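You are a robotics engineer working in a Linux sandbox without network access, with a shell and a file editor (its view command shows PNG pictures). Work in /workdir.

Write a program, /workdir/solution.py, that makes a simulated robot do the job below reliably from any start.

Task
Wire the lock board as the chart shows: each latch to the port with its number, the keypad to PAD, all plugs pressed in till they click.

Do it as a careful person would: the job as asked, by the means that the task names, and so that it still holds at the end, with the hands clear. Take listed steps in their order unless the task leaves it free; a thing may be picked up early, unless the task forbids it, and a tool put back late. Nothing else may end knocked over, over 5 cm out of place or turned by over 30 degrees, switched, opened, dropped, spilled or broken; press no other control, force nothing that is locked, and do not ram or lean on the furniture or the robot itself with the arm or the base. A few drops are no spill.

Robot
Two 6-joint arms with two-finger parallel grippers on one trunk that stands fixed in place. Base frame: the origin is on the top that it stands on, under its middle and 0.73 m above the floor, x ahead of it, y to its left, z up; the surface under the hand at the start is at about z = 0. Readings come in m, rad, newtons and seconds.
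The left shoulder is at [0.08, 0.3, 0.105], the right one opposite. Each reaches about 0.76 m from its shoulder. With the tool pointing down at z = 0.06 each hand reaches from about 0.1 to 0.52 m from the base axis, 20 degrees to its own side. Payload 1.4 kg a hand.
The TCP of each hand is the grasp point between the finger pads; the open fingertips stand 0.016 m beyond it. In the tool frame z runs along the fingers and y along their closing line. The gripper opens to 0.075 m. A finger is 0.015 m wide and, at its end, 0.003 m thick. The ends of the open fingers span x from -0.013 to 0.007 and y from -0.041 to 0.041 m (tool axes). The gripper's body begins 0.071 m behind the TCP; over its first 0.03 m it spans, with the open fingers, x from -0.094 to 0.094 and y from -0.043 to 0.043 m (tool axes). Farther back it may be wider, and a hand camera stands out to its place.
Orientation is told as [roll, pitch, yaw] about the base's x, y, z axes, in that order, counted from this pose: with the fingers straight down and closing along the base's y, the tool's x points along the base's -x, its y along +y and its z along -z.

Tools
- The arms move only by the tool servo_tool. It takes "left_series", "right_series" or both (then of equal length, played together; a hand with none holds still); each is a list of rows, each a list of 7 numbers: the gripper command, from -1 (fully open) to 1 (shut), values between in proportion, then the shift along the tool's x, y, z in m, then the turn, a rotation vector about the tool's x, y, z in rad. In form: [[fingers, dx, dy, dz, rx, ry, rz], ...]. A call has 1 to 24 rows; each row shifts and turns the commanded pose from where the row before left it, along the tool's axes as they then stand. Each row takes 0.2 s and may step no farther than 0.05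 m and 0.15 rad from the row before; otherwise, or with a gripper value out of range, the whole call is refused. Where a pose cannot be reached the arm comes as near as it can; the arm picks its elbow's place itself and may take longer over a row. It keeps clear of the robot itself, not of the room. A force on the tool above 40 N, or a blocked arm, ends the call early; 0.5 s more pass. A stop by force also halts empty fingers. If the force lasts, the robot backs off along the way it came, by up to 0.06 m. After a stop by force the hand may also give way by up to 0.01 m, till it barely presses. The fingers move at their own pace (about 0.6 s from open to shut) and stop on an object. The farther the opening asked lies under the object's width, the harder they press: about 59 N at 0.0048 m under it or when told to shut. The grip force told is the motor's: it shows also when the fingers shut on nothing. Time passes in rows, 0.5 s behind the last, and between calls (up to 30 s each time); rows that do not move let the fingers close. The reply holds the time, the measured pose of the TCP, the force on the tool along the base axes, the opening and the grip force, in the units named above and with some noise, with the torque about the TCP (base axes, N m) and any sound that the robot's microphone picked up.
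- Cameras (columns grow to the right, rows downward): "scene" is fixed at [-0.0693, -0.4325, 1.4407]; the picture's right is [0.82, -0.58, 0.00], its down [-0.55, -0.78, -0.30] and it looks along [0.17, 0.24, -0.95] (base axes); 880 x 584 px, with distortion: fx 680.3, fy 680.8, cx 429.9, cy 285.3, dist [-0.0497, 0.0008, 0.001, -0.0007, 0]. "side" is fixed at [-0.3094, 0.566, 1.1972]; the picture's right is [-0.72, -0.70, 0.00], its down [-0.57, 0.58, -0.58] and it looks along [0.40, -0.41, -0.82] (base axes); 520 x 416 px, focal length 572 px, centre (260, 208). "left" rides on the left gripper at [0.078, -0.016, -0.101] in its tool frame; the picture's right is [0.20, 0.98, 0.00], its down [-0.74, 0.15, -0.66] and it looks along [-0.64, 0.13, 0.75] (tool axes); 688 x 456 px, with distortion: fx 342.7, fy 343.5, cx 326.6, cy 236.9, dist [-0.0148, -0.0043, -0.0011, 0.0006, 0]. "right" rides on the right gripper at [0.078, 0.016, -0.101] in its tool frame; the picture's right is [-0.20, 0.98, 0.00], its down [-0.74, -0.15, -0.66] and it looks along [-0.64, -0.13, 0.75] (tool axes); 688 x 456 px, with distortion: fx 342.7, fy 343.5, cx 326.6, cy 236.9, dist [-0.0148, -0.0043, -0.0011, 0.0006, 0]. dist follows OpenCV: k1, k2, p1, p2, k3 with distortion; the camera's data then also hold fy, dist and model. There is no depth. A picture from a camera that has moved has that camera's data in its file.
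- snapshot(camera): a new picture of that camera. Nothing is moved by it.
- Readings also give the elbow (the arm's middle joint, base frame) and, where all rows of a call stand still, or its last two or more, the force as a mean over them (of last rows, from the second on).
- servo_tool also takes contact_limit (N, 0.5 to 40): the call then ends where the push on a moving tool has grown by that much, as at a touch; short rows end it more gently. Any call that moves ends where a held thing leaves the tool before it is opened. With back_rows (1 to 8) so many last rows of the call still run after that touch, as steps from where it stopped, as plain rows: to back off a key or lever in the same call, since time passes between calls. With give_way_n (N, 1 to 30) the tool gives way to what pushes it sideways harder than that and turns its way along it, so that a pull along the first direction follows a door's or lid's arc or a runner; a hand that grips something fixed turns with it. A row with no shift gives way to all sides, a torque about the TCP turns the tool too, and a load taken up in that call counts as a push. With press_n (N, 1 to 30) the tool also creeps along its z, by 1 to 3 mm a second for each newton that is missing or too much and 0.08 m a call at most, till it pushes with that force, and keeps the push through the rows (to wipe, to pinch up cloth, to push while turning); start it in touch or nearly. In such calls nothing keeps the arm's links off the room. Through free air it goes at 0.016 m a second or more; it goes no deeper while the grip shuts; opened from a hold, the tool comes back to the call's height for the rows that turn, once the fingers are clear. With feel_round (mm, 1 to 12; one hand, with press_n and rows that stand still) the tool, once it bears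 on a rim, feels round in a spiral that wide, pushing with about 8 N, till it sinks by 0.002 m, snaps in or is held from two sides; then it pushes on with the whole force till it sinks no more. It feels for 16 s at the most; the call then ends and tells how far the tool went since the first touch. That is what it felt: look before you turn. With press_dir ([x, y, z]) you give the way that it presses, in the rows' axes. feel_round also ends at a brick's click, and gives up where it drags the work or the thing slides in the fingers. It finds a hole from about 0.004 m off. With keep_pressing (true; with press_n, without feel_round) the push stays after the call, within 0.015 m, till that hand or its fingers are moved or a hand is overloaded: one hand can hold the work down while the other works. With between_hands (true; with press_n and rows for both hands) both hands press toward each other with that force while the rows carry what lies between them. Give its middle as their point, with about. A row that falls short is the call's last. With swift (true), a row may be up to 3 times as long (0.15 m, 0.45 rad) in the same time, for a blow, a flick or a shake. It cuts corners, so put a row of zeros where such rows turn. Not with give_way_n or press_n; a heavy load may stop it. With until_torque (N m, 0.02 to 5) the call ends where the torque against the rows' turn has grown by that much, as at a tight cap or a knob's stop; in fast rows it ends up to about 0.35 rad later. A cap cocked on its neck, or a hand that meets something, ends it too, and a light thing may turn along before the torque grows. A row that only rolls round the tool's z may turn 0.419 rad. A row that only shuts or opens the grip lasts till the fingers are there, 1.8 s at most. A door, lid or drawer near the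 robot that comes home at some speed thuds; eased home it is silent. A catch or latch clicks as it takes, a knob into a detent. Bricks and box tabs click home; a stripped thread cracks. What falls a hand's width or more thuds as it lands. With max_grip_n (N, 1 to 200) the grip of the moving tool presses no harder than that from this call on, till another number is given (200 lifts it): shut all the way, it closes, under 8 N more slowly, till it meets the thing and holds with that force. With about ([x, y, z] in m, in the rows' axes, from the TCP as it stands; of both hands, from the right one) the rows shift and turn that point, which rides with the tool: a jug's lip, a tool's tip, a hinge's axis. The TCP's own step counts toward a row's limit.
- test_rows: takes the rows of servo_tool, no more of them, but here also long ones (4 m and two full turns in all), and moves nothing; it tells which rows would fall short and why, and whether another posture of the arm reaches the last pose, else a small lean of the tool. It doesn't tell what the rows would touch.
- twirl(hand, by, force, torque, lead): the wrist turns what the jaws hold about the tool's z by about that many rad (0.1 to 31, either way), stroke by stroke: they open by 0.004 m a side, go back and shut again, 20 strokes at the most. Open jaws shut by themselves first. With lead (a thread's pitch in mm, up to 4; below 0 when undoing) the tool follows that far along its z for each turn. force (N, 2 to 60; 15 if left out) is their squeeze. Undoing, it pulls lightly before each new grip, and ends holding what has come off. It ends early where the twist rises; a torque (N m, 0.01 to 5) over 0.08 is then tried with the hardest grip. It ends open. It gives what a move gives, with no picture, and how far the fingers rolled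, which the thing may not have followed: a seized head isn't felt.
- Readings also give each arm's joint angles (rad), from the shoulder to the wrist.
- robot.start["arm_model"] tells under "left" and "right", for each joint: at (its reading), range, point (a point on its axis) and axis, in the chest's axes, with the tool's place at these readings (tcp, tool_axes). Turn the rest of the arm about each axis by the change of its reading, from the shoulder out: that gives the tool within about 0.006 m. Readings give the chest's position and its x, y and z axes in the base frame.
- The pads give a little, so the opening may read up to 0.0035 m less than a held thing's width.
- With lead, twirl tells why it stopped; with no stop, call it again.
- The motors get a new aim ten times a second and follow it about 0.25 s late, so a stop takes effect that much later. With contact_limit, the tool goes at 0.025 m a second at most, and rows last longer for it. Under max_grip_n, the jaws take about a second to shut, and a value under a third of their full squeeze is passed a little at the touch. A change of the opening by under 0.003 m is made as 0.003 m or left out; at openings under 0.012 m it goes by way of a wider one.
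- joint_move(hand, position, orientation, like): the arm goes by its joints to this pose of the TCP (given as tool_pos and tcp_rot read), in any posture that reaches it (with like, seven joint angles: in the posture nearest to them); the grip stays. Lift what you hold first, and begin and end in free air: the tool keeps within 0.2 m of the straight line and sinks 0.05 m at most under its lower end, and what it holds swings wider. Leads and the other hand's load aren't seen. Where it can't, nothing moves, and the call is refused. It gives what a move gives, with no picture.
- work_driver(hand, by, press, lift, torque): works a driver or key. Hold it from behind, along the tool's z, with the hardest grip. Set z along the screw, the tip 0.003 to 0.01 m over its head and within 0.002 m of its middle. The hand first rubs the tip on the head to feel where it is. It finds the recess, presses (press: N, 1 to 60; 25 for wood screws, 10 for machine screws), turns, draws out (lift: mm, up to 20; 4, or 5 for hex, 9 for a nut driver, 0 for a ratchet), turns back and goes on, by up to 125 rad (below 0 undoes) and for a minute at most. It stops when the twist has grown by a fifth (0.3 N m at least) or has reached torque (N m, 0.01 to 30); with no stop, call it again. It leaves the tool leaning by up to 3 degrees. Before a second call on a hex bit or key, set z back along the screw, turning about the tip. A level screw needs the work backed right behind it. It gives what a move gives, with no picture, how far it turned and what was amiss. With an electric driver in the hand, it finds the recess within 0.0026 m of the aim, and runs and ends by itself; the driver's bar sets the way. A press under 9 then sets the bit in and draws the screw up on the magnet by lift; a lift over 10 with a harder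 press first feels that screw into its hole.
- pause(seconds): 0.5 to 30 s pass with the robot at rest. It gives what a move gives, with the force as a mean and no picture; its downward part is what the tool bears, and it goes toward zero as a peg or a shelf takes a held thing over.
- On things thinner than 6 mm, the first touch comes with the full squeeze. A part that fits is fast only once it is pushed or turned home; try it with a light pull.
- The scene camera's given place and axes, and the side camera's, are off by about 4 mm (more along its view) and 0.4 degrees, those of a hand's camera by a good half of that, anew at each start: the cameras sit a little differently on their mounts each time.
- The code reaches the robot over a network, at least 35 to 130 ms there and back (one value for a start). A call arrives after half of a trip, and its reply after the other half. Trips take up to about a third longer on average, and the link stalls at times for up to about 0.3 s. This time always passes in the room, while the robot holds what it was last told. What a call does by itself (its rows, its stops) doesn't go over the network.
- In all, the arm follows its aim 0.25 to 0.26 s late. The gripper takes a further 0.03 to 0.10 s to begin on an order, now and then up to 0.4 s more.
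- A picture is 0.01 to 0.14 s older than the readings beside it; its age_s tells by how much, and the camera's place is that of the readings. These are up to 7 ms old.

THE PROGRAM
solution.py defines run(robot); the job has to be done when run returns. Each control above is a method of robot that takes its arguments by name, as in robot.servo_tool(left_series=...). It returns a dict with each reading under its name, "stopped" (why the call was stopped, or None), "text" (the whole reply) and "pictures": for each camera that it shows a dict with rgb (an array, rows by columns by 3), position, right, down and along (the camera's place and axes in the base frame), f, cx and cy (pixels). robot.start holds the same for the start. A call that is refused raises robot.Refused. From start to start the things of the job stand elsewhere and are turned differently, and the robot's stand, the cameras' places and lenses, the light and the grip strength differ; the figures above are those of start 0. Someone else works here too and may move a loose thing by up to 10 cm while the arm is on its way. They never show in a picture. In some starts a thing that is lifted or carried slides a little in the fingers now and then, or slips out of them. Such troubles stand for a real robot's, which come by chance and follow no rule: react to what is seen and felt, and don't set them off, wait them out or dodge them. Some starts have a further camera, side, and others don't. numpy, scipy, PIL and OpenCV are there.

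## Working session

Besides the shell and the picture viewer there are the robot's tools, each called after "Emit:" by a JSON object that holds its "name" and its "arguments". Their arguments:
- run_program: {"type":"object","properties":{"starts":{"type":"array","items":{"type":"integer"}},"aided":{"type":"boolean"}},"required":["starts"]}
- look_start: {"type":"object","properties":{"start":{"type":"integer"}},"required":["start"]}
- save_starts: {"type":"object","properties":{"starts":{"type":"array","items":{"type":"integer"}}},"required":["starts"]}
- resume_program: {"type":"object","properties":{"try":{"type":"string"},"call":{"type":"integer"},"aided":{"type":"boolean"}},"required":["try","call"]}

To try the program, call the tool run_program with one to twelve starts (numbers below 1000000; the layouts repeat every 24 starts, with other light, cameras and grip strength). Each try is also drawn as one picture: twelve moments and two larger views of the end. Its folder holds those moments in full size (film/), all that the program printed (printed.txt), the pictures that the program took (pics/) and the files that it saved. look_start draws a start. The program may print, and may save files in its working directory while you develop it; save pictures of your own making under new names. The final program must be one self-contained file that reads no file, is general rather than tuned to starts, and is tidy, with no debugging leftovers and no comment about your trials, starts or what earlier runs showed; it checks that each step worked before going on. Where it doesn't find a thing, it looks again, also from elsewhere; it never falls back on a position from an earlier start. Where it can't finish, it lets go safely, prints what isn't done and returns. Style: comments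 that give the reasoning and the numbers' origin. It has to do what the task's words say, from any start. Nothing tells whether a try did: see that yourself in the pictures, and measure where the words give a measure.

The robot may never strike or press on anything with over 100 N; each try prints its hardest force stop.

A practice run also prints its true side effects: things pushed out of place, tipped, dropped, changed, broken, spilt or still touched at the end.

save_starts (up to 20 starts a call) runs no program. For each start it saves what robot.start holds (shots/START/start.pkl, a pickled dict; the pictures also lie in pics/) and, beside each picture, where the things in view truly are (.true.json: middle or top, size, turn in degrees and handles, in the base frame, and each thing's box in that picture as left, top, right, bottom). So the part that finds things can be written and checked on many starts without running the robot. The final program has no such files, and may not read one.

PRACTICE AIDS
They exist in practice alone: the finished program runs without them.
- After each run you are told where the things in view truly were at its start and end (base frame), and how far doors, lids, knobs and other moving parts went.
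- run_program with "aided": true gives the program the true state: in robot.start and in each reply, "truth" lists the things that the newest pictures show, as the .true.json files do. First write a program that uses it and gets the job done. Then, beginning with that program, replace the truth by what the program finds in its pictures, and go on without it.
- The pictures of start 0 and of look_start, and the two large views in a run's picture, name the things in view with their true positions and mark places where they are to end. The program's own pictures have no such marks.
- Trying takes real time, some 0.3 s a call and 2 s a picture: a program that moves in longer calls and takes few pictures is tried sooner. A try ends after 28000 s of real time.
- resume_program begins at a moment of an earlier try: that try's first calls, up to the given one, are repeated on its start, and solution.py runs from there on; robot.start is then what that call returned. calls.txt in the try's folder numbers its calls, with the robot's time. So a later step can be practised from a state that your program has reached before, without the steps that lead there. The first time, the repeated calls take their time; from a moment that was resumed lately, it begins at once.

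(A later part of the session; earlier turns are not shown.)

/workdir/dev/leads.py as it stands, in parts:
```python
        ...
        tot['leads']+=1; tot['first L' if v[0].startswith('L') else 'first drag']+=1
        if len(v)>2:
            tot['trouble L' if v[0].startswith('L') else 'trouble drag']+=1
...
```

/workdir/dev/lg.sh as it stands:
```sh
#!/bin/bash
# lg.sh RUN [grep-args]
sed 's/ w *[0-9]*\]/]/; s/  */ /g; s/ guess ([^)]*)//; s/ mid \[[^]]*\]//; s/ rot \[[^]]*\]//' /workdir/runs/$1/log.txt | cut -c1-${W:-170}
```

Emit:
{"name": "run_program", "arguments": {"starts": [99,100,105,106,108,109,110,111,113,115,117,119], "aided": true}}

```text
start 99: the program ran to its end; ended at 1099 s after 692 calls; force stops 1, the hardest at 40 N; side effects: none; picture: runs/044_start99/film.png
truly, at the start (base frame, m): red lead middle [0.133, 0.545, 0.003]; red plug middle [0.128, 0.448, 0.007], turned 11.0 degrees; red plug middle [0.175, 0.457, 0.007], turned 11.0 degrees; red lead middle [0.142, -0.084, 0.003]; red plug middle [0.17, 0.009, 0.007], turned 177.0 degrees; red plug middle [0.122, 0.011, 0.007], turned 177.0 degrees; red lead middle [0.26, 0.66, 0.003]; red plug middle [0.284, 0.566, 0.007], turned 28.0 degrees; red plug middle [0.326, 0.589, 0.007], turned 28.0 degrees; red lead middle [0.284, -0.144, 0.004]; red plug middle [0.348, -0.071, 0.007], turned 153.0 degrees; red plug middle [0.305, -0.049, 0.007], turned 153.0 degrees; red lead middle [0.488, 0.667, 0.003]; red plug middle [0.439, 0.584, 0.007], turned -16.0 degrees; red plug middle [0.485, 0.57, 0.007], turned -16.0 degrees; red lead middle [0.444, -0.126, 0.003]
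truly, at the end (base frame, m): red lead middle [0.348, 0.364, 0.044]; red plug middle [0.366, 0.282, 0.033], turned -121.0 degrees; red plug middle [0.39, 0.405, 0.031], turned -15.0 degrees; red lead middle [0.434, 0.156, 0.114]; red plug middle [0.39, 0.105, 0.031], turned -180.0 degrees; red plug middle [0.451, 0.227, 0.034], turned -167.0 degrees; red lead middle [0.465, 0.348, 0.049]; red plug middle [0.47, 0.406, 0.032], turned -15.0 degrees; red plug middle [0.45, 0.283, 0.031], turned -29.0 degrees; red lead middle [0.438, 0.192, 0.043]; red plug middle [0.409, 0.283, 0.032], turned -151.0 degrees; red plug middle [0.47, 0.105, 0.031], turned -165.0 degrees; red lead middle [0.351, 0.305, 0.05]; red plug middle [0.31, 0.405, 0.031], turned -15.0 degrees; red plug middle [0.408, 0.227, 0.031], turned -90.0 degrees; red lead middle [0.341, 0.159, 0.044]
Setback: the plug is no longer where it was
seated 14 t 1098.9 wall 2401

start 100: the program ran to its end; ended at 1127 s after 729 calls; force stops 1, the hardest at 40 N; side effects: none; picture: runs/044_start100/film.png
truly, at the start (base frame, m): red lead middle [0.154, 0.594, 0.003]; red plug middle [0.116, 0.505, 0.007], turned -9.0 degrees; red plug middle [0.163, 0.498, 0.007], turned -9.0 degrees; red lead middle [0.247, -0.124, 0.004]; red plug middle [0.238, -0.027, 0.007], turned -161.0 degrees; red plug middle [0.193, -0.043, 0.007], turned -160.0 degrees; red lead middle [0.382, 0.662, 0.003]; red plug middle [0.311, 0.597, 0.007], turned -34.0 degrees; red plug middle [0.351, 0.571, 0.007], turned -33.0 degrees; red lead middle [0.286, -0.171, 0.005]; red plug middle [0.34, -0.088, 0.007], turned 164.0 degrees; red plug middle [0.286, -0.075, 0.008], turned 163.0 degrees; red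 lead middle [0.439, 0.643, 0.004]; red plug middle [0.445, 0.546, 0.007], turned 18.0 degrees; red plug middle [0.491, 0.562, 0.007], turned 19.0 degrees; red lead middle [0.47, -0.149, 0.003]
truly, at the end (base frame, m): red lead middle [0.334, 0.348, 0.061]; red plug middle [0.366, 0.282, 0.032], turned -50.0 degrees; red plug middle [0.39, 0.405, 0.031], turned -16.0 degrees; red lead middle [0.452, 0.144, 0.073]; red plug middle [0.39, 0.105, 0.031], turned -165.0 degrees; red plug middle [0.45, 0.227, 0.032], turned -61.0 degrees; red lead middle [0.498, 0.341, 0.1]; red plug middle [0.45, 0.283, 0.031], turned -30.0 degrees; red plug middle [0.47, 0.405, 0.031], turned -45.0 degrees; red lead middle [0.464, 0.206, 0.043]; red plug middle [0.408, 0.283, 0.032], turned 150.0 degrees; red plug middle [0.47, 0.106, 0.032], turned 104.0 degrees; red lead middle [0.369, 0.319, 0.069]; red plug middle [0.31, 0.405, 0.031], turned -15.0 degrees; red plug middle [0.408, 0.227, 0.031], turned -92.0 degrees; red lead middle [0.306, 0.172, 0.061]
The plug has come out of port 2
seated 14 t 1127.0 wall 2497

start 105: the program ran to its end; ended at 2366 s after 1450 calls; force stops 1, the hardest at 40 N; side effects: none; picture: runs/044_start105/film.png
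truly, at the start (base frame, m): red lead middle [0.132, 0.527, 0.003]; red plug middle [0.094, 0.438, 0.007], turned -9.0 degrees; red plug middle [0.142, 0.43, 0.007], turned -9.0 degrees; red lead middle [0.142, -0.039, 0.003]; red plug middle [0.174, 0.052, 0.007], turned 175.0 degrees; red plug middle [0.126, 0.056, 0.007], turned 175.0 degrees; red lead middle [0.317, 0.68, 0.003]; red plug middle [0.295, 0.585, 0.007], turned 1.0 degrees; red plug middle [0.343, 0.586, 0.007], turned 1.0 degrees; red lead middle [0.35, -0.159, 0.003]; red plug middle [0.363, -0.063, 0.007], turned -173.0 degrees; red plug middle [0.315, -0.069, 0.007], turned -173.0 degrees; red lead middle [0.514, 0.647, 0.003]; red plug middle [0.473, 0.56, 0.007], turned -11.0 degrees; red plug middle [0.52, 0.551, 0.007], turned -11.0 degrees; red lead middle [0.433, -0.115, 0.003]
truly, at the end (base frame, m): red lead middle [0.44, 0.427, 0.047]; red plug middle [0.428, 0.508, 0.008], turned -2.0 degrees; red plug middle [0.47, 0.404, 0.032], turned -29.0 degrees; red lead middle [0.437, 0.155, 0.11]; red plug middle [0.39, 0.105, 0.031], turned -179.0 degrees; red plug middle [0.45, 0.227, 0.032], turned -150.0 degrees; red lead middle [0.424, 0.46, 0.016]; red plug middle [0.43, 0.426, 0.013], turned 7.0 degrees; red plug middle [0.451, 0.516, 0.007], turned -133.0 degrees; red lead middle [0.364, 0.184, 0.056]; red plug middle [0.31, 0.105, 0.031], turned -74.0 degrees; red plug middle [0.366, 0.227, 0.032], turned -90.0 degrees; red lead middle [0.514, 0.647, 0.003]; red plug middle [0.473, 0.56, 0.007], turned -11.0 degrees; red plug middle [0.52, 0.551, 0.007], turned -11.0 degrees; red lead middle [0.432, 0.173, 0.039]
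Setback: the plug is no longer where it was
Setback: the plug is no longer where it was
Setback: the plug is no longer where it was
Setback: the plug sits badly in the fingers
Setback: the plug sits badly in the fingers
Setback: the plug sits badly in the fingers
Setback: the fingers hold no plug by its body
Setback: the plug does not click into latch 1
Setback: the fingers hold no plug by its body
Setback: the plug sits badly in the fingers
Setback: the plug is no longer where it was
Setback: the plug sits badly in the fingers
Setback: the plug sits badly in the fingers
Setback: the plug sits badly in the fingers
Setback: the plug sits badly in the fingers
Setback: the left arm was stopped: stopped in row 4 (left hand): the held thing left the tool; the commanded pose is now the measured one
Setback: the plug sits badly in the fingers
seated 9 t 2366.3 wall 4593

start 106: the program ran to its end; ended at 1191 s after 771 calls; force stops 0; side effects: none; picture: runs/044_start106/film.png
truly, at the start (base frame, m): red lead middle [0.227, 0.368, 0.003]; red plug middle [0.215, 0.272, 0.007], turned 7.0 degrees; red plug middle [0.263, 0.278, 0.007], turned 7.0 degrees; red lead middle [0.235, -0.446, 0.005]; red plug middle [0.264, -0.354, 0.007], turned 178.0 degrees; red plug middle [0.217, -0.35, 0.007], turned 176.0 degrees; red lead middle [0.338, 0.372, 0.003]; red plug middle [0.309, 0.279, 0.007], turned -4.0 degrees; red plug middle [0.357, 0.276, 0.007], turned -4.0 degrees; red lead middle [0.317, -0.42, 0.003]; red plug middle [0.358, -0.332, 0.007], turned 169.0 degrees; red plug middle [0.31, -0.323, 0.007], turned 169.0 degrees; red lead middle [0.494, 0.317, 0.003]; red plug middle [0.458, 0.228, 0.007], turned -8.0 degrees; red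 plug middle [0.505, 0.221, 0.007], turned -8.0 degrees; red lead middle [0.484, -0.438, 0.003]
truly, at the end (base frame, m): red lead middle [0.383, 0.012, 0.047]; red plug middle [0.409, -0.073, 0.031], turned 150.0 degrees; red plug middle [0.31, 0.105, 0.031], turned -76.0 degrees; red lead middle [0.327, -0.091, 0.066]; red plug middle [0.365, -0.073, 0.032], turned 155.0 degrees; red plug middle [0.31, -0.194, 0.033], turned -133.0 degrees; red lead middle [0.379, 0.057, 0.043]; red plug middle [0.365, -0.017, 0.032], turned 179.0 degrees; red plug middle [0.39, 0.105, 0.031], turned -61.0 degrees; red lead middle [0.434, -0.117, 0.045]; red plug middle [0.47, -0.195, 0.031], turned -120.0 degrees; red plug middle [0.408, -0.017, 0.032], turned -15.0 degrees; red lead middle [0.494, 0.038, 0.057]; red plug middle [0.47, 0.105, 0.031], turned -75.0 degrees; red plug middle [0.45, -0.017, 0.031], turned 89.0 degrees; red lead middle [0.464, -0.156, 0.075]
Setback: the plug sits badly in the fingers
Setback: the right arm was stopped: stopped in row 4 (right hand): the held thing left the tool; the commanded pose is now the measured one
seated 14 t 1191.1 wall 2537

start 108: the program ran to its end; ended at 1882 s after 1166 calls; force stops 1, the hardest at 42 N; side effects: none; picture: runs/044_start108/film.png
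truly, at the start (base frame, m): red lead middle [0.125, 0.557, 0.003]; red plug middle [0.067, 0.48, 0.007], turned -22.0 degrees; red plug middle [0.112, 0.461, 0.007], turned -22.0 degrees; red lead middle [0.187, -0.21, 0.003]; red plug middle [0.205, -0.114, 0.007], turned -176.0 degrees; red plug middle [0.157, -0.117, 0.007], turned -176.0 degrees; red lead middle [0.257, 0.57, 0.003]; red plug middle [0.231, 0.476, 0.007], turned -1.0 degrees; red plug middle [0.279, 0.475, 0.007], turned -1.0 degrees; red lead middle [0.288, -0.183, 0.003]; red plug middle [0.312, -0.089, 0.007], turned 180.0 degrees; red plug middle [0.264, -0.089, 0.007], turned 180.0 degrees; red lead middle [0.355, 0.569, 0.003]; red plug middle [0.316, 0.48, 0.007], turned -9.0 degrees; red plug middle [0.364, 0.472, 0.007], turned -9.0 degrees; red lead middle [0.434, -0.164, 0.003]
truly, at the end (base frame, m): red lead middle [0.316, 0.273, 0.056]; red plug middle [0.358, 0.177, 0.031], turned 105.0 degrees; red plug middle [0.261, 0.354, 0.032], turned -157.0 degrees; red lead middle [0.391, 0.101, 0.055]; red plug middle [0.34, 0.055, 0.033], turned 11.0 degrees; red plug middle [0.4, 0.177, 0.031], turned -74.0 degrees; red lead middle [0.302, 0.324, 0.055]; red plug middle [0.34, 0.355, 0.031], turned 60.0 degrees; red plug middle [0.316, 0.233, 0.031], turned -120.0 degrees; red lead middle [0.379, 0.118, 0.044]; red plug middle [0.42, 0.055, 0.032], turned -149.0 degrees; red plug middle [0.358, 0.233, 0.031], turned -150.0 degrees; red lead middle [0.377, 0.317, 0.064]; red plug middle [0.4, 0.233, 0.031], turned -30.0 degrees; red plug middle [0.42, 0.355, 0.031], turned -30.0 degrees; red lead middle [0.292, 0.149, 0.044]
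Setback: the left arm was stopped: stopped in row 11 (left hand): the force on the tool passed its limit at 42 N (the readings are from after the stop); the commanded pose is now the measured one
The plug has come out of port 3
Setback: the plug does not click into port 5
seated 14 t 1882.2 wall 4109

start 109: the program ran to its end; ended at 1128 s after 668 calls; force stops 0; side effects: none; picture: runs/044_start109/film.png
truly, at the start (base frame, m): red lead middle [0.168, 0.522, 0.003]; red plug middle [0.102, 0.452, 0.007], turned -29.0 degrees; red plug middle [0.144, 0.428, 0.007], turned -29.0 degrees; red lead middle [0.203, -0.119, 0.004]; red plug middle [0.216, -0.022, 0.007], turned -175.0 degrees; red plug middle [0.168, -0.028, 0.007], turned -175.0 degrees; red lead middle [0.344, 0.681, 0.003]; red plug middle [0.307, 0.592, 0.007], turned -8.0 degrees; red plug middle [0.355, 0.585, 0.007], turned -8.0 degrees; red lead middle [0.375, -0.15, 0.003]; red plug middle [0.357, -0.055, 0.007], turned -155.0 degrees; red plug middle [0.313, -0.075, 0.007], turned -155.0 degrees; red lead middle [0.592, 0.601, 0.003]; red plug middle [0.522, 0.534, 0.007], turned -32.0 degrees; red plug middle [0.563, 0.509, 0.007], turned -32.0 degrees; red lead middle [0.501, -0.15, 0.003]
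truly, at the end (base frame, m): red lead middle [0.437, 0.377, 0.061]; red plug middle [0.45, 0.283, 0.031], turned -119.0 degrees; red plug middle [0.47, 0.405, 0.031], turned -30.0 degrees; red lead middle [0.448, 0.152, 0.101]; red plug middle [0.39, 0.105, 0.031], turned -165.0 degrees; red plug middle [0.45, 0.227, 0.031], turned -150.0 degrees; red lead middle [0.34, 0.346, 0.049]; red plug middle [0.39, 0.405, 0.031], turned -30.0 degrees; red plug middle [0.365, 0.283, 0.032], turned -167.0 degrees; red lead middle [0.43, 0.174, 0.041]; red plug middle [0.47, 0.105, 0.031], turned -150.0 degrees; red plug middle [0.408, 0.283, 0.032], turned -60.0 degrees; red lead middle [0.348, 0.296, 0.058]; red plug middle [0.407, 0.228, 0.032], turned 177.0 degrees; red plug middle [0.311, 0.405, 0.032], turned -151.0 degrees; red lead middle [0.309, 0.17, 0.057]
seated 14 t 1127.9 wall 2242

start 110: the program ran to its end; ended at 2463 s after 1583 calls; force stops 0; side effects: none; picture: runs/044_start110/film.png
truly, at the start (base frame, m): red lead middle [0.144, 0.527, 0.003]; red plug middle [0.104, 0.439, 0.007], turned -10.0 degrees; red plug middle [0.151, 0.431, 0.007], turned -10.0 degrees; red lead middle [0.181, -0.09, 0.003]; red plug middle [0.163, 0.005, 0.007], turned -155.0 degrees; red plug middle [0.119, -0.015, 0.007], turned -155.0 degrees; red lead middle [0.339, 0.655, 0.003]; red plug middle [0.294, 0.57, 0.007], turned -17.0 degrees; red plug middle [0.339, 0.558, 0.007], turned -16.0 degrees; red lead middle [0.289, -0.112, 0.003]; red plug middle [0.321, -0.021, 0.007], turned 175.0 degrees; red plug middle [0.273, -0.017, 0.007], turned 175.0 degrees; red lead middle [0.429, 0.641, 0.003]; red plug middle [0.389, 0.555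, 0.007], turned -14.0 degrees; red plug middle [0.43, 0.544, 0.007], turned -6.0 degrees; red lead middle [0.427, -0.169, 0.003]
truly, at the end (base frame, m): red lead middle [0.484, 0.311, 0.054]; red plug middle [0.47, 0.405, 0.032], turned 30.0 degrees; red plug middle [0.45, 0.283, 0.031], turned 149.0 degrees; red lead middle [0.446, 0.14, 0.08]; red plug middle [0.39, 0.105, 0.032], turned -179.0 degrees; red plug middle [0.45, 0.226, 0.032], turned -75.0 degrees; red lead middle [0.375, 0.307, 0.052]; red plug middle [0.31, 0.405, 0.031], turned -134.0 degrees; red plug middle [0.408, 0.226, 0.032], turned -180.0 degrees; red lead middle [0.415, 0.169, 0.048]; red plug middle [0.47, 0.105, 0.031], turned -165.0 degrees; red plug middle [0.408, 0.282, 0.032], turned -152.0 degrees; red lead middle [0.35, 0.349, 0.046]; red plug middle [0.39, 0.404, 0.032], turned -7.0 degrees; red plug middle [0.366, 0.283, 0.032], turned 90.0 degrees; red lead middle [0.353, 0.154, 0.046]
Setback: the plug can't be taken as it lies
Setback: the left arm was stopped: stopped in row 1 (left hand): the held thing left the tool; the commanded pose is now the measured one
Setback: the plug sits badly in the fingers
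Setback: the fingers hold no plug by its body
Setback: the plug can't be pushed in as it is held
Setback: the plug does not click into keypad
Setback: the plug can't be pushed in as it is held
Setback: the plug sits badly in the fingers
Setback: the plug does not click into port 5
The plug has come out of port 3
The plug has come out of latch 1
The plug has come out of port 1
Setback: the plug can't be pushed in as it is held
Setback: the plug can't be taken as it lies
Setback: the fingers hold no plug by its body
The plug has come out of latch 5
seated 14 t 2462.6 wall 4880

start 111: the program ran to its end; ended at 1103 s after 732 calls; force stops 1, the hardest at 40 N; side effects: none; picture: runs/044_start111/film.png
truly, at the start (base frame, m): red lead middle [0.187, 0.631, 0.003]; red plug middle [0.187, 0.534, 0.007], turned 14.0 degrees; red plug middle [0.234, 0.546, 0.007], turned 14.0 degrees; red lead middle [0.195, -0.158, 0.008]; red plug middle [0.24, -0.073, 0.007], turned 166.0 degrees; red plug middle [0.193, -0.061, 0.007], turned 166.0 degrees; red lead middle [0.287, 0.656, 0.003]; red plug middle [0.279, 0.559, 0.007], turned 10.0 degrees; red plug middle [0.326, 0.567, 0.007], turned 10.0 degrees; red lead middle [0.284, -0.147, 0.003]; red plug middle [0.328, -0.061, 0.007], turned 167.0 degrees; red plug middle [0.281, -0.05, 0.007], turned 167.0 degrees; red lead middle [0.511, 0.65, 0.003]; red plug middle [0.446, 0.578, 0.007], turned -28.0 degrees; red plug middle [0.488, 0.555, 0.007], turned -28.0 degrees; red lead middle [0.404, -0.138, 0.003]
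truly, at the end (base frame, m): red lead middle [0.396, 0.341, 0.098]; red plug middle [0.39, 0.405, 0.031], turned -15.0 degrees; red plug middle [0.366, 0.283, 0.031], turned 150.0 degrees; red lead middle [0.452, 0.162, 0.076]; red plug middle [0.39, 0.105, 0.031], turned 90.0 degrees; red plug middle [0.45, 0.227, 0.031], turned -61.0 degrees; red lead middle [0.428, 0.368, 0.051]; red plug middle [0.45, 0.283, 0.031], turned -30.0 degrees; red plug middle [0.47, 0.405, 0.031], turned -15.0 degrees; red lead middle [0.362, 0.14, 0.092]; red plug middle [0.366, 0.228, 0.032], turned 90.0 degrees; red plug middle [0.31, 0.105, 0.031], turned -165.0 degrees; red lead middle [0.367, 0.311, 0.085]; red plug middle [0.31, 0.405, 0.031], turned -16.0 degrees; red plug middle [0.409, 0.227, 0.034], turned -90.0 degrees; red lead middle [0.419, 0.178, 0.05]
Setback: the left arm was stopped: stopped in row 2 (left hand): the force on the tool passed its limit at 40 N (the readings are from after the stop); the commanded pose is now the measured one
seated 14 t 1102.5 wall 2377

start 113: the program ran to its end; ended at 2193 s after 1447 calls; force stops 1, the hardest at 40 N; side effects: none; picture: runs/044_start113/film.png
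truly, at the start (base frame, m): red lead middle [0.112, 0.569, 0.003]; red plug middle [0.169, 0.49, 0.007], turned 21.0 degrees; red lead middle [0.228, -0.131, 0.003]; red plug middle [0.246, -0.036, 0.007], turned -176.0 degrees; red plug middle [0.198, -0.039, 0.007], turned -176.0 degrees; red lead middle [0.276, 0.654, 0.003]; red plug middle [0.283, 0.557, 0.007], turned 19.0 degrees; red plug middle [0.328, 0.572, 0.007], turned 19.0 degrees; red lead middle [0.327, -0.132, 0.003]; red plug middle [0.336, -0.036, 0.007], turned -171.0 degrees; red plug middle [0.289, -0.044, 0.007], turned -171.0 degrees; red lead middle [0.416, 0.646, 0.003]; red plug middle [0.402, 0.55, 0.007], turned 6.0 degrees; red plug middle [0.45, 0.555, 0.007], turned 6.0 degrees; red lead middle [0.451, -0.147, 0.003]; red plug middle [0.505, -0.067, 0.007], turned 160.0 degrees
truly, at the end (base frame, m): red lead middle [0.354, 0.382, 0.053]; red plug middle [0.366, 0.283, 0.032], turned -45.0 degrees; red plug middle [0.39, 0.405, 0.031], turned -15.0 degrees; red lead middle [0.411, 0.144, 0.051]; red plug middle [0.39, 0.105, 0.031], turned -165.0 degrees; red plug middle [0.45, 0.227, 0.031], turned 62.0 degrees; red lead middle [0.48, 0.343, 0.114]; red plug middle [0.45, 0.284, 0.032], turned -30.0 degrees; red plug middle [0.47, 0.405, 0.031], turned -59.0 degrees; red lead middle [0.434, 0.174, 0.04]; red plug middle [0.47, 0.105, 0.031], turned -59.0 degrees; red plug middle [0.408, 0.283, 0.032], turned -60.0 degrees; red lead middle [0.33, 0.289, 0.064]; red plug middle [0.31, 0.405, 0.032], turned 62.0 degrees; red plug middle [0.408, 0.227, 0.031], turned -164.0 degrees; red lead middle [0.372, 0.147, 0.07]
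Setback: the plug does not click into keypad
Setback: the left arm does not reach
Setback: the plug can't be pushed in as it is held
Setback: the plug is no longer where it was
Setback: the plug does not click into latch 5
Setback: the left arm was stopped: stopped in row 4 (left hand): the held thing left the tool; the commanded pose is now the measured one
Setback: something holds the left hand back
The plug has come out of keypad
Setback: the plug can't be pushed in as it is held
Setback: the plug can't be pushed in as it is held
Setback: the fingers hold no plug by its body
The plug has come out of PAD
seated 14 t 2193.1 wall 4357

start 115: the program ran to its end; ended at 1527 s after 1000 calls; force stops 1, the hardest at 40 N; side effects: none; picture: runs/044_start115/film.png
truly, at the start (base frame, m): red lead middle [0.136, 0.573, 0.003]; red plug middle [0.095, 0.486, 0.007], turned -11.0 degrees; red plug middle [0.142, 0.477, 0.007], turned -11.0 degrees; red lead middle [0.325, -0.189, 0.005]; red plug middle [0.328, -0.092, 0.007], turned -168.0 degrees; red plug middle [0.281, -0.103, 0.007], turned -169.0 degrees; red lead middle [0.33, 0.638, 0.003]; red plug middle [0.283, 0.555, 0.007], turned -10.0 degrees; red plug middle [0.331, 0.539, 0.007], turned -16.0 degrees; red lead middle [0.302, -0.107, 0.01]; red plug middle [0.316, -0.013, 0.007], turned -175.0 degrees; red plug middle [0.268, -0.017, 0.007], turned -175.0 degrees; red lead middle [0.348, 0.646, 0.005]; red plug middle [0.383, 0.555, 0.007], turned 35.0 degrees; red plug middle [0.422, 0.584, 0.007], turned 34.0 degrees; red lead middle [0.464, -0.125, 0.003]
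truly, at the end (base frame, m): red lead middle [0.377, 0.298, 0.048]; red plug middle [0.408, 0.227, 0.031], turned -30.0 degrees; red plug middle [0.311, 0.404, 0.033], turned -16.0 degrees; red lead middle [0.447, 0.157, 0.05]; red plug middle [0.39, 0.105, 0.031], turned 60.0 degrees; red plug middle [0.45, 0.227, 0.031], turned -61.0 degrees; red lead middle [0.389, 0.309, 0.053]; red plug middle [0.366, 0.283, 0.031], turned -29.0 degrees; red plug middle [0.39, 0.404, 0.031], turned -45.0 degrees; red lead middle [0.346, 0.179, 0.044]; red plug middle [0.367, 0.226, 0.034], turned -31.0 degrees; red plug middle [0.31, 0.105, 0.032], turned 16.0 degrees; red lead middle [0.443, 0.37, 0.087]; red plug middle [0.47, 0.405, 0.031], turned -30.0 degrees; red plug middle [0.45, 0.283, 0.031], turned 60.0 degrees; red lead middle [0.439, 0.176, 0.041]
The plug has come out of keypad
Setback: the plug can't be pushed in as it is held
Setback: the plug can't be pushed in as it is held
seated 14 t 1526.6 wall 3068

start 117: the program ran to its end; ended at 2978 s after 1758 calls; force stops 11, the hardest at 49 N; side effects: lock plug4a is still touched; lock red lead4 is still touched; picture: runs/044_start117/film.png
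truly, at the start (base frame, m): red lead middle [0.182, 0.557, 0.003]; red plug middle [0.126, 0.478, 0.007], turned -21.0 degrees; red plug middle [0.171, 0.461, 0.007], turned -21.0 degrees; red lead middle [0.203, -0.17, 0.003]; red plug middle [0.245, -0.082, 0.007], turned 169.0 degrees; red plug middle [0.198, -0.073, 0.007], turned 169.0 degrees; red lead middle [0.366, 0.676, 0.003]; red plug middle [0.314, 0.595, 0.007], turned -18.0 degrees; red plug middle [0.359, 0.58, 0.007], turned -18.0 degrees; red lead middle [0.309, -0.159, 0.003]; red plug middle [0.338, -0.067, 0.007], turned 176.0 degrees; red plug middle [0.291, -0.064, 0.007], turned 176.0 degrees; red lead middle [0.429, 0.664, 0.003]; red plug middle [0.401, 0.57, 0.007], turned -1.0 degrees; red plug middle [0.449, 0.57, 0.007], turned -1.0 degrees; red lead middle [0.439, -0.126, 0.003]
truly, at the end (base frame, m): red lead middle [0.39, 0.346, 0.037]; red plug middle [0.366, 0.283, 0.031], turned 116.0 degrees; red plug middle [0.39, 0.405, 0.031], turned 75.0 degrees; red lead middle [0.37, 0.152, 0.061]; red plug middle [0.31, 0.105, 0.032], turned -165.0 degrees; red plug middle [0.365, 0.227, 0.032], turned -59.0 degrees; red lead middle [0.498, 0.343, 0.1]; red plug middle [0.45, 0.283, 0.031], turned -30.0 degrees; red plug middle [0.47, 0.405, 0.031], turned -45.0 degrees; red lead middle [0.454, 0.153, 0.065]; red plug middle [0.39, 0.105, 0.031], turned -60.0 degrees; red plug middle [0.45, 0.227, 0.031], turned -151.0 degrees; red lead middle [0.356, 0.317, 0.043]; red plug middle [0.311, 0.394, 0.034], turned 22.0 degrees; red plug middle [0.407, 0.227, 0.034], turned -120.0 degrees; red lead middle [0.417, 0.191, 0.049]
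Setback: the plug can't be pushed in as it is held
The plug has come out of latch 3
The plug has come out of port 3
Setback: the fingers hold no plug by its body
Setback: the left arm was stopped: stopped in row 1 (left hand): the force on the tool passed its limit at 44 N (the readings are from after the stop); the commanded pose is now the measured one
The plug has come out of latch 5
Setback: the plug does not click into latch 3
Setback: the left arm was stopped: stopped in row 4 (left hand): the held thing left the tool; the commanded pose is now the measured one
Setback: the plug is no longer where it was
Setback: the plug is no longer where it was
Setback: the plug does not click into latch 5
Setback: the left arm was stopped: stopped in row 16 (left hand): the force on the tool passed its limit at 40 N (the readings are from after the stop); the commanded pose is now the measured one
Setback: the fingers hold no plug by its body
Setback: the plug does not click into latch 5
Setback: the left arm was stopped: stopped in row 2 (left hand): the force on the tool passed its limit at 44 N (the readings are from after the stop); the commanded pose is now the measured one
Setback: the left arm was stopped: stopped in row 2 (left hand): the force on the tool passed its limit at 43 N (the readings are from after the stop); the commanded pose is now the measured one
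Setback: the left arm was stopped: stopped in row 1 (left hand): the force on the tool passed its limit at 40 N (the readings are from after the stop); the commanded pose is now the measured one
Setback: the left arm was stopped: stopped in row 4 (left hand): the force on the tool passed its limit at 40 N (the readings are from after the stop); the commanded pose is now the measured one
Setback: the left arm was stopped: stopped in row 2 (left hand): the force on the tool passed its limit at 49 N (the readings are from after the stop); the commanded pose is now the measured one
seated 13 t 2977.7 wall 5732

start 119: the program ran to its end; ended at 1339 s after 825 calls; force stops 1, the hardest at 40 N; side effects: none; picture: runs/044_start119/film.png
truly, at the start (base frame, m): red lead middle [0.107, 0.555, 0.003]; red plug middle [0.117, 0.459, 0.007], turned 20.0 degrees; red plug middle [0.162, 0.475, 0.007], turned 20.0 degrees; red lead middle [0.144, -0.057, 0.003]; red plug middle [0.127, 0.039, 0.007], turned -156.0 degrees; red plug middle [0.084, 0.019, 0.007], turned -156.0 degrees; red lead middle [0.269, 0.628, 0.003]; red plug middle [0.252, 0.533, 0.007], turned 4.0 degrees; red plug middle [0.3, 0.536, 0.007], turned 4.0 degrees; red lead middle [0.302, -0.143, 0.003]; red plug middle [0.327, -0.05, 0.007], turned 179.0 degrees; red plug middle [0.279, -0.049, 0.007], turned 179.0 degrees; red lead middle [0.446, 0.654, 0.003]; red plug middle [0.447, 0.557, 0.007], turned 14.0 degrees; red plug middle [0.493, 0.569, 0.007], turned 14.0 degrees; red lead middle [0.419, -0.136, 0.003]
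truly, at the end (base frame, m): red lead middle [0.354, 0.371, 0.056]; red plug middle [0.366, 0.283, 0.032], turned -150.0 degrees; red plug middle [0.39, 0.405, 0.031], turned -16.0 degrees; red lead middle [0.347, 0.166, 0.04]; red plug middle [0.366, 0.227, 0.031], turned -45.0 degrees; red plug middle [0.31, 0.105, 0.032], turned 75.0 degrees; red lead middle [0.426, 0.364, 0.052]; red plug middle [0.45, 0.283, 0.031], turned -30.0 degrees; red plug middle [0.47, 0.405, 0.031], turned -15.0 degrees; red lead middle [0.44, 0.152, 0.1]; red plug middle [0.39, 0.105, 0.031], turned -165.0 degrees; red plug middle [0.45, 0.227, 0.031], turned -62.0 degrees; red lead middle [0.362, 0.322, 0.106]; red plug middle [0.31, 0.405, 0.031], turned -17.0 degrees; red plug middle [0.408, 0.228, 0.032], turned 150.0 degrees; red lead middle [0.466, 0.205, 0.062]
Setback: the plug keeps moving
Setback: the plug can't be pushed in as it is held
Setback: the plug sits badly in the fingers
seated 14 t 1338.5 wall 2787
```

```bash
cd /workdir/dev; sed -i 's/\[:210\])/[:600])/; s/if len(v)>2:/if len(v)>2 or "POP" in "".join(v):/' leads.py; python3 leads.py 044; for r in 99 111 115 106 108; do W=170 ./lg.sh 044_start$r | grep "RAISED\|press" ; done
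```

```text
044/10 2 104 L>20,-270 (-7,-292) (-31,26)
044/10 4 210 L>-60,-270 (-57,-274)POP
044/10 2 99 L>-60,-250 (-4,-236)!gone (-4,-237)!gone (-2,-236)LO[20.4]>20,-270 LO>20,-270 (16,-256)!gone (16,-255)
044/10 6 381 L>-140,-270 (-122,-285)!sits (-98,-236)
044/10 1 561 L>-60,270 (-76,278)!sits (-81,240)!sits (-61,252)!grip LO>-20,310!click L>-20,310 (2,269)!grip (0,285)!sits (4,266)!gone LO>-60,270 (-40,248)!sits (45,244)!sits NoneLO>-60,290 LO>-60,290 (9,257)!sits NoneLO>-60,290 (-29,269)!sits LO>-60,290 (50,237)!left (36,224)!sits (15,256)LO[inf]>-40,310 LO>-40,310
044/10 2 92 L>0,-310 (54,-325)!sits (43,-321)
044/10 6 294 L>-100,-290 (-119,-275)!left (-61,-231)
044/10 2 98 L>0,-310 (4,-328)LO[inf]>-60,-290 (-82,-247)
044/10 3 504 L>-60,270 (-70,252) NoneLO>-20,290 (4,263)
044/10 5 589 L>-140,270 (-134,259)POP!force NoneLO>-200,310 (-173,276)!click LO>-140,270 (-137,258)
044/10 2 99 L>0,-270 (8,-258)LO[inf]>-60,-290 (-42,-282)
044/11 b 3 L>-160,50 (-64,116)!aslies (-64,116)LO[18.3]>-260,-190 (-273,-185)!left LO>-260,-250!sits !grip L>-260,-250!asheld L>-260,-250!click L>-260,-250 NoneLO>-260,-190!asheld L>-260,-190!sits L>-260,-190 (-277,-115)
044/11 1 743 L>-80,270 (-104,244) !aslies !grip L>20,290POP (18,297)
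044/11 3 843 L>-60,270 (-71,260) NoneLO>-60,330POP (-27,353)
044/11 5 923 L>-140,270 (-172,257)POP!click (26,248)!asheld (-29,250) NoneLO>-140,-50 (-220,-85)
044/11 3 521 !force L>-60,270 (-85,271)
044/11 b 3 L>-160,50POP!click !reach L>-160,50 (-167,38) LO>-160,110 (-184,156)!asheld (-186,147)!asheld (-166,137) (-64,24)LO[17.3]>-260,-190 (-215,-190)
044/11 2 185 L>-40,-310 (20,-291)LO[inf]>-40,-310 (-42,-319)
044/11 1 549 L>-80,270!asheld L>-60,270 (-87,238)
044/11 3 694 !gone L>-100,310 (-113,288)
044/11 5 782 L>-140,270 (-180,332) (-58,135)!left (-68,125)LO[inf]>-140,-50 LO>-140,-50 (-117,-40)POP!holds (-127,1)!grip (-120,11)POP
044/11 b 3 L>-160,50 (-162,120)POP (-143,85)!asheld (-163,103)
044/11 4 349 L>-120,-310!asheld L>-20,-290 (-10,-265)
044/11 3 480 L>-140,270 (-151,271) L>-60,270!click L>-140,290 (-131,260)!left (-115,228)!gone LO>-80,290 (-109,271)
044/11 5 574 L>-140,270 (-140,329)!asheld (-156,303)LO[inf]>-140,270POP NoneLO>-260,230!grip LO>-260,230 NoneLO>-160,290!force !gone L>-140,270!click L>-140,270!force !grip L>-140,270!click !force !force L>-140,-50 NoneLO>-140,-50 NoneLO>-140,-50 NoneLO>-140,-50 LO>-140,-50 NoneLO>-140,-50 NoneLO>-140,-50 NoneLO>-160,70 LO>-140,-50!force NoneLO>-140,-50!force (-100,132)!force
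044/11 6 256 L>-140,-270 (-126,-284)!the plug keeps moving (-128,-285)!asheld (-113,-281)LO[17.2]>-240,-270 LO>-240,-270!sits L>-140,-270 (-126,-239)
044/99 6 285 !gone L>-140,-270 (-183,-316)
Counter({'leads': 82, 'first L': 79, 'trouble L': 24, 'sits': 13, 'asheld': 10, 'force': 9, 'gone': 8, 'click': 8, 'grip': 7, 'left': 5, 'first drag': 3, 'trouble drag': 3, 'aslies': 2, 'reach': 1, 'holds': 1, 'the plug keeps moving': 1})
[ 691 1095.4] RAISED {}
[ 710 1072.8] RAISED {'port 5': np.float64(2.0)}
[ 710 1072.8] === CONNECT press port 5
[ 731 1099.2] RAISED {}
[ 131 221.3] RAISED {}
[ 976 1493.8] RAISED {'port 6': np.float64(2.3)}
[ 976 1493.8] === CONNECT press port 6
[ 999 1523.8] RAISED {}
[ 701 1103.7] RAISED {'port 1': np.float64(1.6), 'port 5': np.float64(2.4)}
[ 701 1103.7] === CONNECT press port 1
[ 716 1122.5] === CONNECT press port 5
[ 737 1148.9] RAISED {'port 5': np.float64(2.3)}
[ 737 1148.9] === CONNECT press port 5
[ 770 1188.2] RAISED {}
[ 735 1201.7] RAISED {'keypad': np.float64(1.4)}
[1080 1757.5] RAISED {'keypad': np.float64(1.3)}
[1080 1757.5] === CONNECT press keypad
[1101 1784.9] RAISED {'keypad': np.float64(1.8)}
[1101 1784.9] === CONNECT press keypad
[1138 1835.4] RAISED {'keypad': np.float64(1.6)}
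[1138 1835.4] === CONNECT press keypad
[1165 1877.9] RAISED {}
```

```bash
cd /workdir/dev; W=170 ./lg.sh 044_start99 | grep "rise port 4\|rise port 3\|END s"; echo; W=170 ./lg.sh 044_start111 | grep "rise port 5\|END s"; echo;  W=170 ./lg.sh 044_start115 | grep "rise port 6\|rise latch 5\|END s"; echo; W=170 ./lg.sh 044_start106 | grep "rise latch 6\|END s"; echo;  W=170 ./lg.sh 044_start108 | grep "rise latch 4\|END s"; cat rises2.py | head -30
```

```text
[ 689 1093.4] rise port 4: -0.11 w3.9 [0.034]
[ 689 1093.4] rise port 3: 0.64 w2.4 [0.033]
[ 691 1095.4] rise port 4: 0.20 w4.9 [0.034]
[ 691 1095.4] rise port 3: 0.37 w5.9 [0.033]
[ 692 1098.9] END seated ['keypad', 'PAD', 'latch 2', 'port 2', 'latch 4', 'port 4', 'latch 6', 'port 6', 'latch 1', 'port 1', 'latch 3', 'port 3', 'latch 5', 'port 5']

[ 708 1070.3] rise port 5: 2.38 w5.9 [0.035]
[ 710 1072.8] rise port 5: 1.89 w9.1 [0.035]
[ 727 1094.4] rise port 5: 0.99 w4.0 [0.034]
[ 729 1097.0] rise port 5: 0.93 w2.5 [0.034]
[ 731 1099.2] rise port 5: 0.59 w3.8 [0.034]
[ 732 1102.5] END seated ['keypad', 'PAD', 'latch 2', 'port 2', 'latch 4', 'port 4', 'latch 6', 'port 6', 'latch 1', 'port 1', 'latch 3', 'port 3', 'latch 5', 'port 5']

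[ 972 1489.2] rise port 6: 0.34 w1.7 [0.035]
[ 972 1489.2] rise latch 5: 0.91 w14.4 [0.033]
[ 974 1491.3] rise port 6: 2.89 w8.2 [0.035]
[ 976 1493.8] rise port 6: 2.29 w5.5 [0.035]
[ 976 1493.8] rise latch 5: 0.27 w13.8 [0.033]
[ 993 1516.6] rise port 6: 0.43 w4.7 [0.034]
[ 995 1518.7] rise port 6: -0.02 w3.8 [0.034]
[ 999 1523.8] rise latch 5: 0.92 w21.6 [0.033]
[1000 1526.6] END seated ['PAD', 'keypad', 'latch 2', 'port 2', 'latch 4', 'port 4', 'latch 6', 'port 6', 'latch 1', 'port 1', 'latch 3', 'port 3', 'latch 5', 'port 5']

[ 697 1098.3] rise latch 6: 1.15 w9.7 [0.033]
[ 699 1100.5] rise latch 6: 1.23 w9.4 [0.033]
[ 733 1143.6] rise latch 6: 1.24 w9.8 [0.033]
[ 735 1145.8] rise latch 6: 1.18 w10.2 [0.033]
[ 766 1183.0] rise latch 6: 1.19 w9.8 [0.033]
[ 768 1185.1] rise latch 6: 1.11 w10.3 [0.033]
[ 771 1191.1] END seated ['keypad', 'PAD', 'latch 2', 'port 2', 'latch 4', 'port 4', 'latch 6', 'port 6', 'latch 1', 'port 1', 'latch 3', 'port 3', 'latch 5', 'port 5']

[ 721 1173.0] rise latch 4: 0.87 w9.6 []
[ 723 1175.3] rise latch 4: 0.69 w12.0 []
[ 726 1184.9] rise latch 4: 1.14 w13.9 [0.033]
[ 731 1194.4] rise latch 4: 0.73 w11.4 []
[1075 1744.5] rise latch 4: 0.89 w9.9 []
[1077 1747.9] rise latch 4: 0.53 w10.7 []
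[1080 1757.5] rise latch 4: 1.13 w15.8 [0.033]
[1097 1778.4] rise latch 4: 0.94 w14.7 [0.033]
[1099 1781.8] rise latch 4: 1.31 w24.5 [0.033]
[1101 1784.9] rise latch 4: 1.13 w19.2 [0.033]
[1131 1821.9] rise latch 4: 0.84 w24.7 [0.033]
[1136 1833.1] rise latch 4: 0.66 w8.4 []
[1138 1835.4] rise latch 4: 0.72 w4.4 []
[1156 1861.4] rise latch 4: 1.42 w24.4 [0.033]
[1163 1875.6] rise latch 4: 0.76 w9.6 []
[1165 1877.9] rise latch 4: 1.07 w4.4 []
[1166 1882.2] END seated ['PAD', 'latch 2', 'port 2', 'latch 4', 'port 4', 'latch 6', 'port 6', 'latch 1', 'port 1', 'latch 3', 'port 3', 'latch 5', 'port 5', 'keypad']
import re,glob,sys,collections,numpy as np
for f in sorted(glob.glob('/workdir/runs/'+sys.argv[1]+'*/log.txt')):
    for b in re.split(r'(?m)^(?=.*=== CONNECT)',open(f).read())[1:]:
        if 'CONNECT inspect' not in b[:60]: continue
        d=collections.defaultdict(list); tr={}; v=None
        for l in b.splitlines():
            m=re.search(r'  v(\d+) ',l)
            if m: v=m[1]
            m=re.search(r'rise (.*): (\S+) w(\S+) \[(.*)\]',l)
            if m:
                d[m[1]].append((float(m[2]),float(m[3]),v))
                if m[4]: tr[m[1]]=float(m[4].split(',')[0])
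        for k,v in d.items():
            r,w=np.array([(0,.45),*[x[:2] for x in v]]).T
            if r@w/w.sum()>0.85 or tr.get(k,0)>=0.033:
                print(f[14:26],b[:5],k,tr.get(k),f"{r@w/w.sum():.2f}",' '.join(f"{a:.1f}/{b:.0f}@{c}" for a,b,c in v if b>0.3))
```

```bash
cd /workdir/dev; for r in 100 108 110 115; do echo "#### $r"; W=150 ./lg.sh 044_start$r | grep -v "rise \|settled\|track\|hang \|best of\|plugs (" | grep -m1 -B22 -A2 "heard pop" | grep -v "^--" | tail -24; done
```

```text
#### 100
[ 271 443.9] held (x1.4 y0.1 z9.8 a64 n) q0.80 span 14.1 tip [ -39.1 -203.6 17.5] TRUE[ -44.3 -217.4 34.1] hd-182 tl37
[ 273 447.0] bear [0. 3.9 0. ] aim [ -35.5 -194.4 14.8] got [ -35. -194.3 10.2] F [-2.3 -0.7 -1.1]
[ 275 447.9] v76 left [ -39.7 -205.9 49.1] f90 t-24 r-1 marks 3 d[-0.4 0.1 0. ] 
[ 275 447.9] held (x-0.4 y-0.0 z10.7 a50 n) q0.86 span 14.1 tip [ -40.4 -200.9 19.8] TRUE[ -45.3 -212.4 38.1] hd-181 tl27
[ 277 451.0] bear [0. 3.9 0. ] aim [ -35.5 -197.6 12.9] got [ -37.5 -196.7 8.6] F [-4.8 -0.2 -2.5]
[ 279 452.0] v77 left [ -40.8 -201.7 50.6] f90 t-22 r-2 marks 4 d[ 0.4 0.9 -0.2] 
[ 279 452.0] held (x-2.6 y0.1 z12.6 a48 n) q0.84 span 14.1 tip [ -41.6 -199.3 20.1] TRUE[ -46.3 -210.4 39.1] hd-180 tl24
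[ 281 454.9] bear [0. 3.6 0. ] aim [ -35.5 -191.8 12.3] got [ -35.6 -193.5 9.8] F [-5.3 0.8 -1.6]
[ 283 455.9] v78 left [ -40. -197.3 52.1] f90 t-20 r-1 marks 5 d[-0.3 -0.3 -0. ] 
[ 283 455.9] held (x-5.9 y-0.1 z14.7 a37 n) q0.85 span 13.8 tip [ -40.8 -201.2 19.3] TRUE[ -45.3 -209.4 39.1] hd-181 tl17
[ 284 457.6] INSERT port 4 (x-5.9 y-0.1 z14.7 a37 n) facing 120
[ 286 459.7] v79 left [ 27.7 -24.8 80.5] f119 t-38 r0 marks 10 d[-0.3 -2. 2.4] 
[ 286 459.7] held (x-5.5 y-0.2 z14.1 a38 n) q0.78 span 13.9 tip [ 34.1 -36.2 50.8] TRUE[ 29.9 -38.4 72.1] hd-151 tl2
[ 287 463.1] land [ 35.8 -33. 17.3] F [-4.2 0.1 6.9]
[ 288 463.1] v80 left [ 30.3 -20.3 48.3] f120 t-38 r1 marks 11 d[1.2 1.5 1.3] TIP [ 37.1 -31.6 18.7]
[ 288 463.1] held (x-6.0 y-0.1 z14.6 a38 n) q0.72 span 13.9 tip [ 37.4 -32. 18.6] TRUE[ 32.8 -33.4 40. ] hd-151 tl2
[ 288 463.1] GAUGED (x-6.0 y-0.1 z15.4 a38 n) tip [ 37.8 -32.5 18. ]
[ 289 466.3] land [ 41.1 -26.7 15.9] F [0.5 1.4 5.5]
[ 290 466.3] v81 left [ 34.1 -14.1 46.2] f120 t-39 r-0 marks 11 d[-0. 0.1 0.1] TIP [ 41.1 -26.6 16. ]
[ 291 468.3] !! servo_tool heard snap stopped None
[ 291 468.3] bear [ -0. -0. -18.] aim [ 42. -28. 9.] got [ 39.9 -26.1 6.6] F [-2.6 4.4 21.5]
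[ 295 472.8] !! servo_tool heard pop stopped None
[ 295 472.8] === CONNECT inspect
[ 297 474.7] v82 left [-159.6 -10.5 146.1] f120 t-14 r-1 marks 20 d[-0.6 -0.9 -0.7] 
#### 108
[ 135 232.6] INSERT latch 2 (x-4.4 y-0.0 z13.9 a33) facing 180
[ 137 235.7] v40 right [ 49.4 -159.3 78.6] f180 t-33 r-0 marks 6 d[ 0.3 -0.5 0.3] 
[ 137 235.7] held (x-3.7 y0.1 z13.9 a36) q0.79 span 15.1 tip [ 58.8 -159.4 46.9] TRUE[ 62.5 -158. 69.1] hd-180 tl4
[ 138 238.9] land [ 59.9 -158.6 16.5] F [-2.6 -1.5 7.4]
[ 139 238.9] v41 right [ 48.1 -156.6 48.9] f-179 t-36 r-0 marks 6 d[-0.8 2. 1.1] TIP [ 59.1 -156.6 17.7]
[ 139 238.9] held (x-3.5 y0.1 z13.6 a37) q0.93 span 15.1 tip [ 58.2 -156.6 17.8] TRUE[ 62.1 -156.1 39.9] hd-179 tl1
[ 139 238.9] GAUGED (x-3.4 y0.1 z13.3 a37) tip [ 58.1 -156.6 18. ]
[ 140 242.1] land [ 61.7 -150.1 16.1] F [0.8 5. 8. ]
[ 141 242.1] v42 right [ 50.9 -150.2 46.2] f180 t-37 r0 marks 6 d[-0.1 0.1 -0.5] TIP [ 61.6 -150. 15.6]
[ 142 244.2] !! servo_tool heard snap stopped None
[ 142 244.2] bear [ -0. -0. -18.] aim [ 62. -150. 9.] got [ 59.7 -150.2 4.4] F [-1.4 0.5 20.4]
[ 146 248.7] === CONNECT red port 2 latch 2
[ 148 250.1] v43 right [ -61.5 -221.7 169.5] f180 t-30 r-0 marks 10 d[-0.4 -1.5 -0.7] 
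[ 150 254.8] v44 right [ 63.3 -326.6 183.6] f90 t45 r-1 marks 15 d[-1. 1.2 -0.2] 
[ 150 254.8] trace [ 4.2 -328.1 11.5] 0.31; last [ 22.1 -312. 4.3] zmax 77
[ 150 254.8] END r[ 4.2 -328.1 11.5] hd-138 tl98 y0.9 q0.84
[ 150 254.8] LAYOUT latch 2 port 2
[ 150 254.8] LAYING [ -60. -290. 2.]
[ 153 271.2] v45 right [ 62.5 -178.3 89.8] f-90 t-25 r-0 marks 20 d[-0.2 -0.4 0.4] 
[ 153 271.2] grasp 1.7 [ 62. -155.3 39.1] f-90 t-25 r0 (x-1.4 y0.0 z9.6 a25) 0.032
[ 155 273.0] v46 right [ 62.9 -163.7 55.1] f-90 t-25 r-0 marks 14 d[ 0.5 -0.3 0.3] 
[ 162 285.2] !! servo_tool heard pop stopped None
[ 162 285.2] bear [ 0. 0. 10.] aim [ 62. -150. 21.] got [ 72.2 -139.9 53.6] F [ 1. 0.6 -2.8]
[ 164 286.0] v47 right [ 65.9 -148.1 86.9] f-90 t-28 r-2 marks 19 d[-0.7 0. -0.5] 
#### 110
[ 54 93.4] plate score 0.26 [411.6 263.6 18. ] 0.0
[ 54 93.4] v16 left [-39.2 92.7 135.8] f-60 t30 r0 marks 0 d[0. 0. 0.] 
[ 56 95.2] plate score 0.35 [413.9 257. 18. ] -2.0
[ 56 95.2] v17 left [-32.7 41.4 138.4] f-56 t13 r4 marks 24 d[ -8.6 -21.5 -5.2] 
[ 58 98.8] v18 left [-50. 121.2 74.2] f-130 t11 r6 marks 10 d[-0.5 -0.9 2.3] 
[ 58 98.8] grasp 10.9 [-66.5 110.1 21.6] f-131 t-3 r13 (x-5.0 y0.0 z10.5 a-85 n) 0.032
[ 60 101.1] v19 left [-64.7 106.2 37.1] f-131 t-2 r14 marks 9 d[ 0. -0.8 0. ] 
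[ 60 101.1] grasp 13.8 [-57.5 122.3 16.8] f-140 t16 r6 (x3.0 y0.0 z8.5 a95) 0.023
[ 63 104.6] v20 left [-40.1 129.9 68.2] f-139 t15 r6 marks 10 d[ 0.2 0.7 -0.9] 
[ 63 104.6] grasp inf
[ 63 104.6] RECOVER <run_path>.Setback: the plug can't be taken as it lies
[ 64 105.9] === CONNECT blue PAD keypad
[ 66 109.0] v21 left [-211.7 -0.1 152.5] f150 t-15 r1 marks 32 d[-0.5 -0.4 -1.3] 
[ 68 111.1] v22 left [-180.6 -27.8 161.3] f180 t0 r-0 marks 34 d[ 1.1 -0.9 -0.3] 
[ 68 111.1] trace [-64.2 115.8 10.8] 0.34; last [-95.6 74.2 -3. ] zmax 88
[ 68 111.1] END b[-64.2 115.8 10.8] hd50 tl97 y0.9 q0.66
[ 68 111.1] LAYOUT keypad PAD
[ 68 111.1] LAYING [-260. -190. 2.]
[ 70 118.5] v23 left [-181.5 -95.2 92.1] f-178 t-15 r1 marks 28 d[ 1.9 2. -1.1] 
[ 70 118.5] grasp 2.1 [-168.7 -97. 39.9] f-178 t-15 r0 (x-1.3 y0.0 z9.5 a15 n) 0.032
[ 72 120.1] v24 left [-172.6 -97. 57.7] f-178 t-15 r1 marks 26 d[ 0.5 -0. -0.2] 
[ 78 128.9] !! servo_tool heard pop stopped None
[ 78 128.9] bear [ 0. 0. 10.] aim [-165. -97. 18.] got [-152.4 -106.9 35.3] F [ 1.3 -0.7 -2. ]
[ 80 129.7] v25 left [-159.7 -103.2 87.6] f-178 t-18 r-2 marks 31 d[-0.3 0.4 -0.9] 
#### 115
[ 70 117.5] GAUGED (x-1.0 y-0.0 z13.6 a36) tip [-153.7 -95.9 18. ]
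[ 71 120.9] land [-164.5 -97.2 15.8] F [-0.7 -3. 2.6]
[ 72 120.9] v23 right [-164.6 -106. 51. ] f-90 t-36 r-0 marks 17 d[-0. 0.1 -0.2] TIP [-164.5 -97.2 15.6]
[ 73 123.1] !! servo_tool heard snap stopped None
[ 73 123.1] bear [ -0. -0. -18.] aim [-165. -97. 6.] got [-169.7 -98.3 1.3] F [ 1.1 -2.1 21.9]
[ 77 128.2] === CONNECT blue PAD keypad
[ 79 129.6] v24 right [-172.4 -143.3 171.6] f-90 t-31 r0 marks 26 d[-2.9 -1.3 -0.1] 
[ 81 131.7] v25 right [-250.9 -157.7 192.7] f-120 t-29 r-0 marks 35 d[-1.3 -1.3 -3.1] 
[ 81 131.7] trace [-162.2 119.9 9.3] 0.34; last [-150.1 149.6 -1.6] zmax 71
[ 81 131.7] END b[-162.2 119.9 9.3] hd60 tl91 y0.0 q0.91
[ 84 141.6] plate score 0.39 [408.9 253.7 18. ] 0.0
[ 84 141.6] v26 left [-37.8 98.9 134.2] f-60 t30 r0 marks 25 d[ 3.4 7.1 -2.7] 
[ 84 141.6] route gap -2
[ 88 154.3] v27 left [-180.8 84. 61.9] f60 t36 r-0 marks 10 d[ 1.4 2.2 -1.7] 
[ 88 154.3] grasp 5.4 [-166.3 112.5 18.8] f62 t36 r-0 (x1.5 y0.0 z10.5 a55) 0.032
[ 90 156.2] v28 left [-172.9 103.2 30.6] f61 t36 r-1 marks 4 d[ 0.7 -1. -0.5] 
[ 95 162.0] v29 left [-167.2 115.2 67.7] f62 t36 r-0 marks 11 d[-0. -0.2 -0.2] 
[ 95 162.0] held (x1.0 y-0.0 z10.6 a53) q0.88 span 14.8 tip [-152.2 143.4 59.2] 
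[ 95 162.0] cp source [-162.2 119.9 9.3]
[ 95 162.0] TURN (x1.0 y-0.0 z10.6 a53) -> 15 at [-80. 70. 18.] way [ 0. -1. 0.] tilts [-10. -10.]
[ 95 162.0] route gap 0
[ 97 171.8] !! servo_tool heard pop stopped None
[ 98 171.8] v30 left [-86.7 90.4 59.1] f-90 t-9 r2 marks 6 d[-0.4 -1. 0.8] 
[ 98 171.8] held (x1.2 y-0.1 z10.7 a57) q0.86 span 14.8 tip [-87.5 72.6 31.5] 
```

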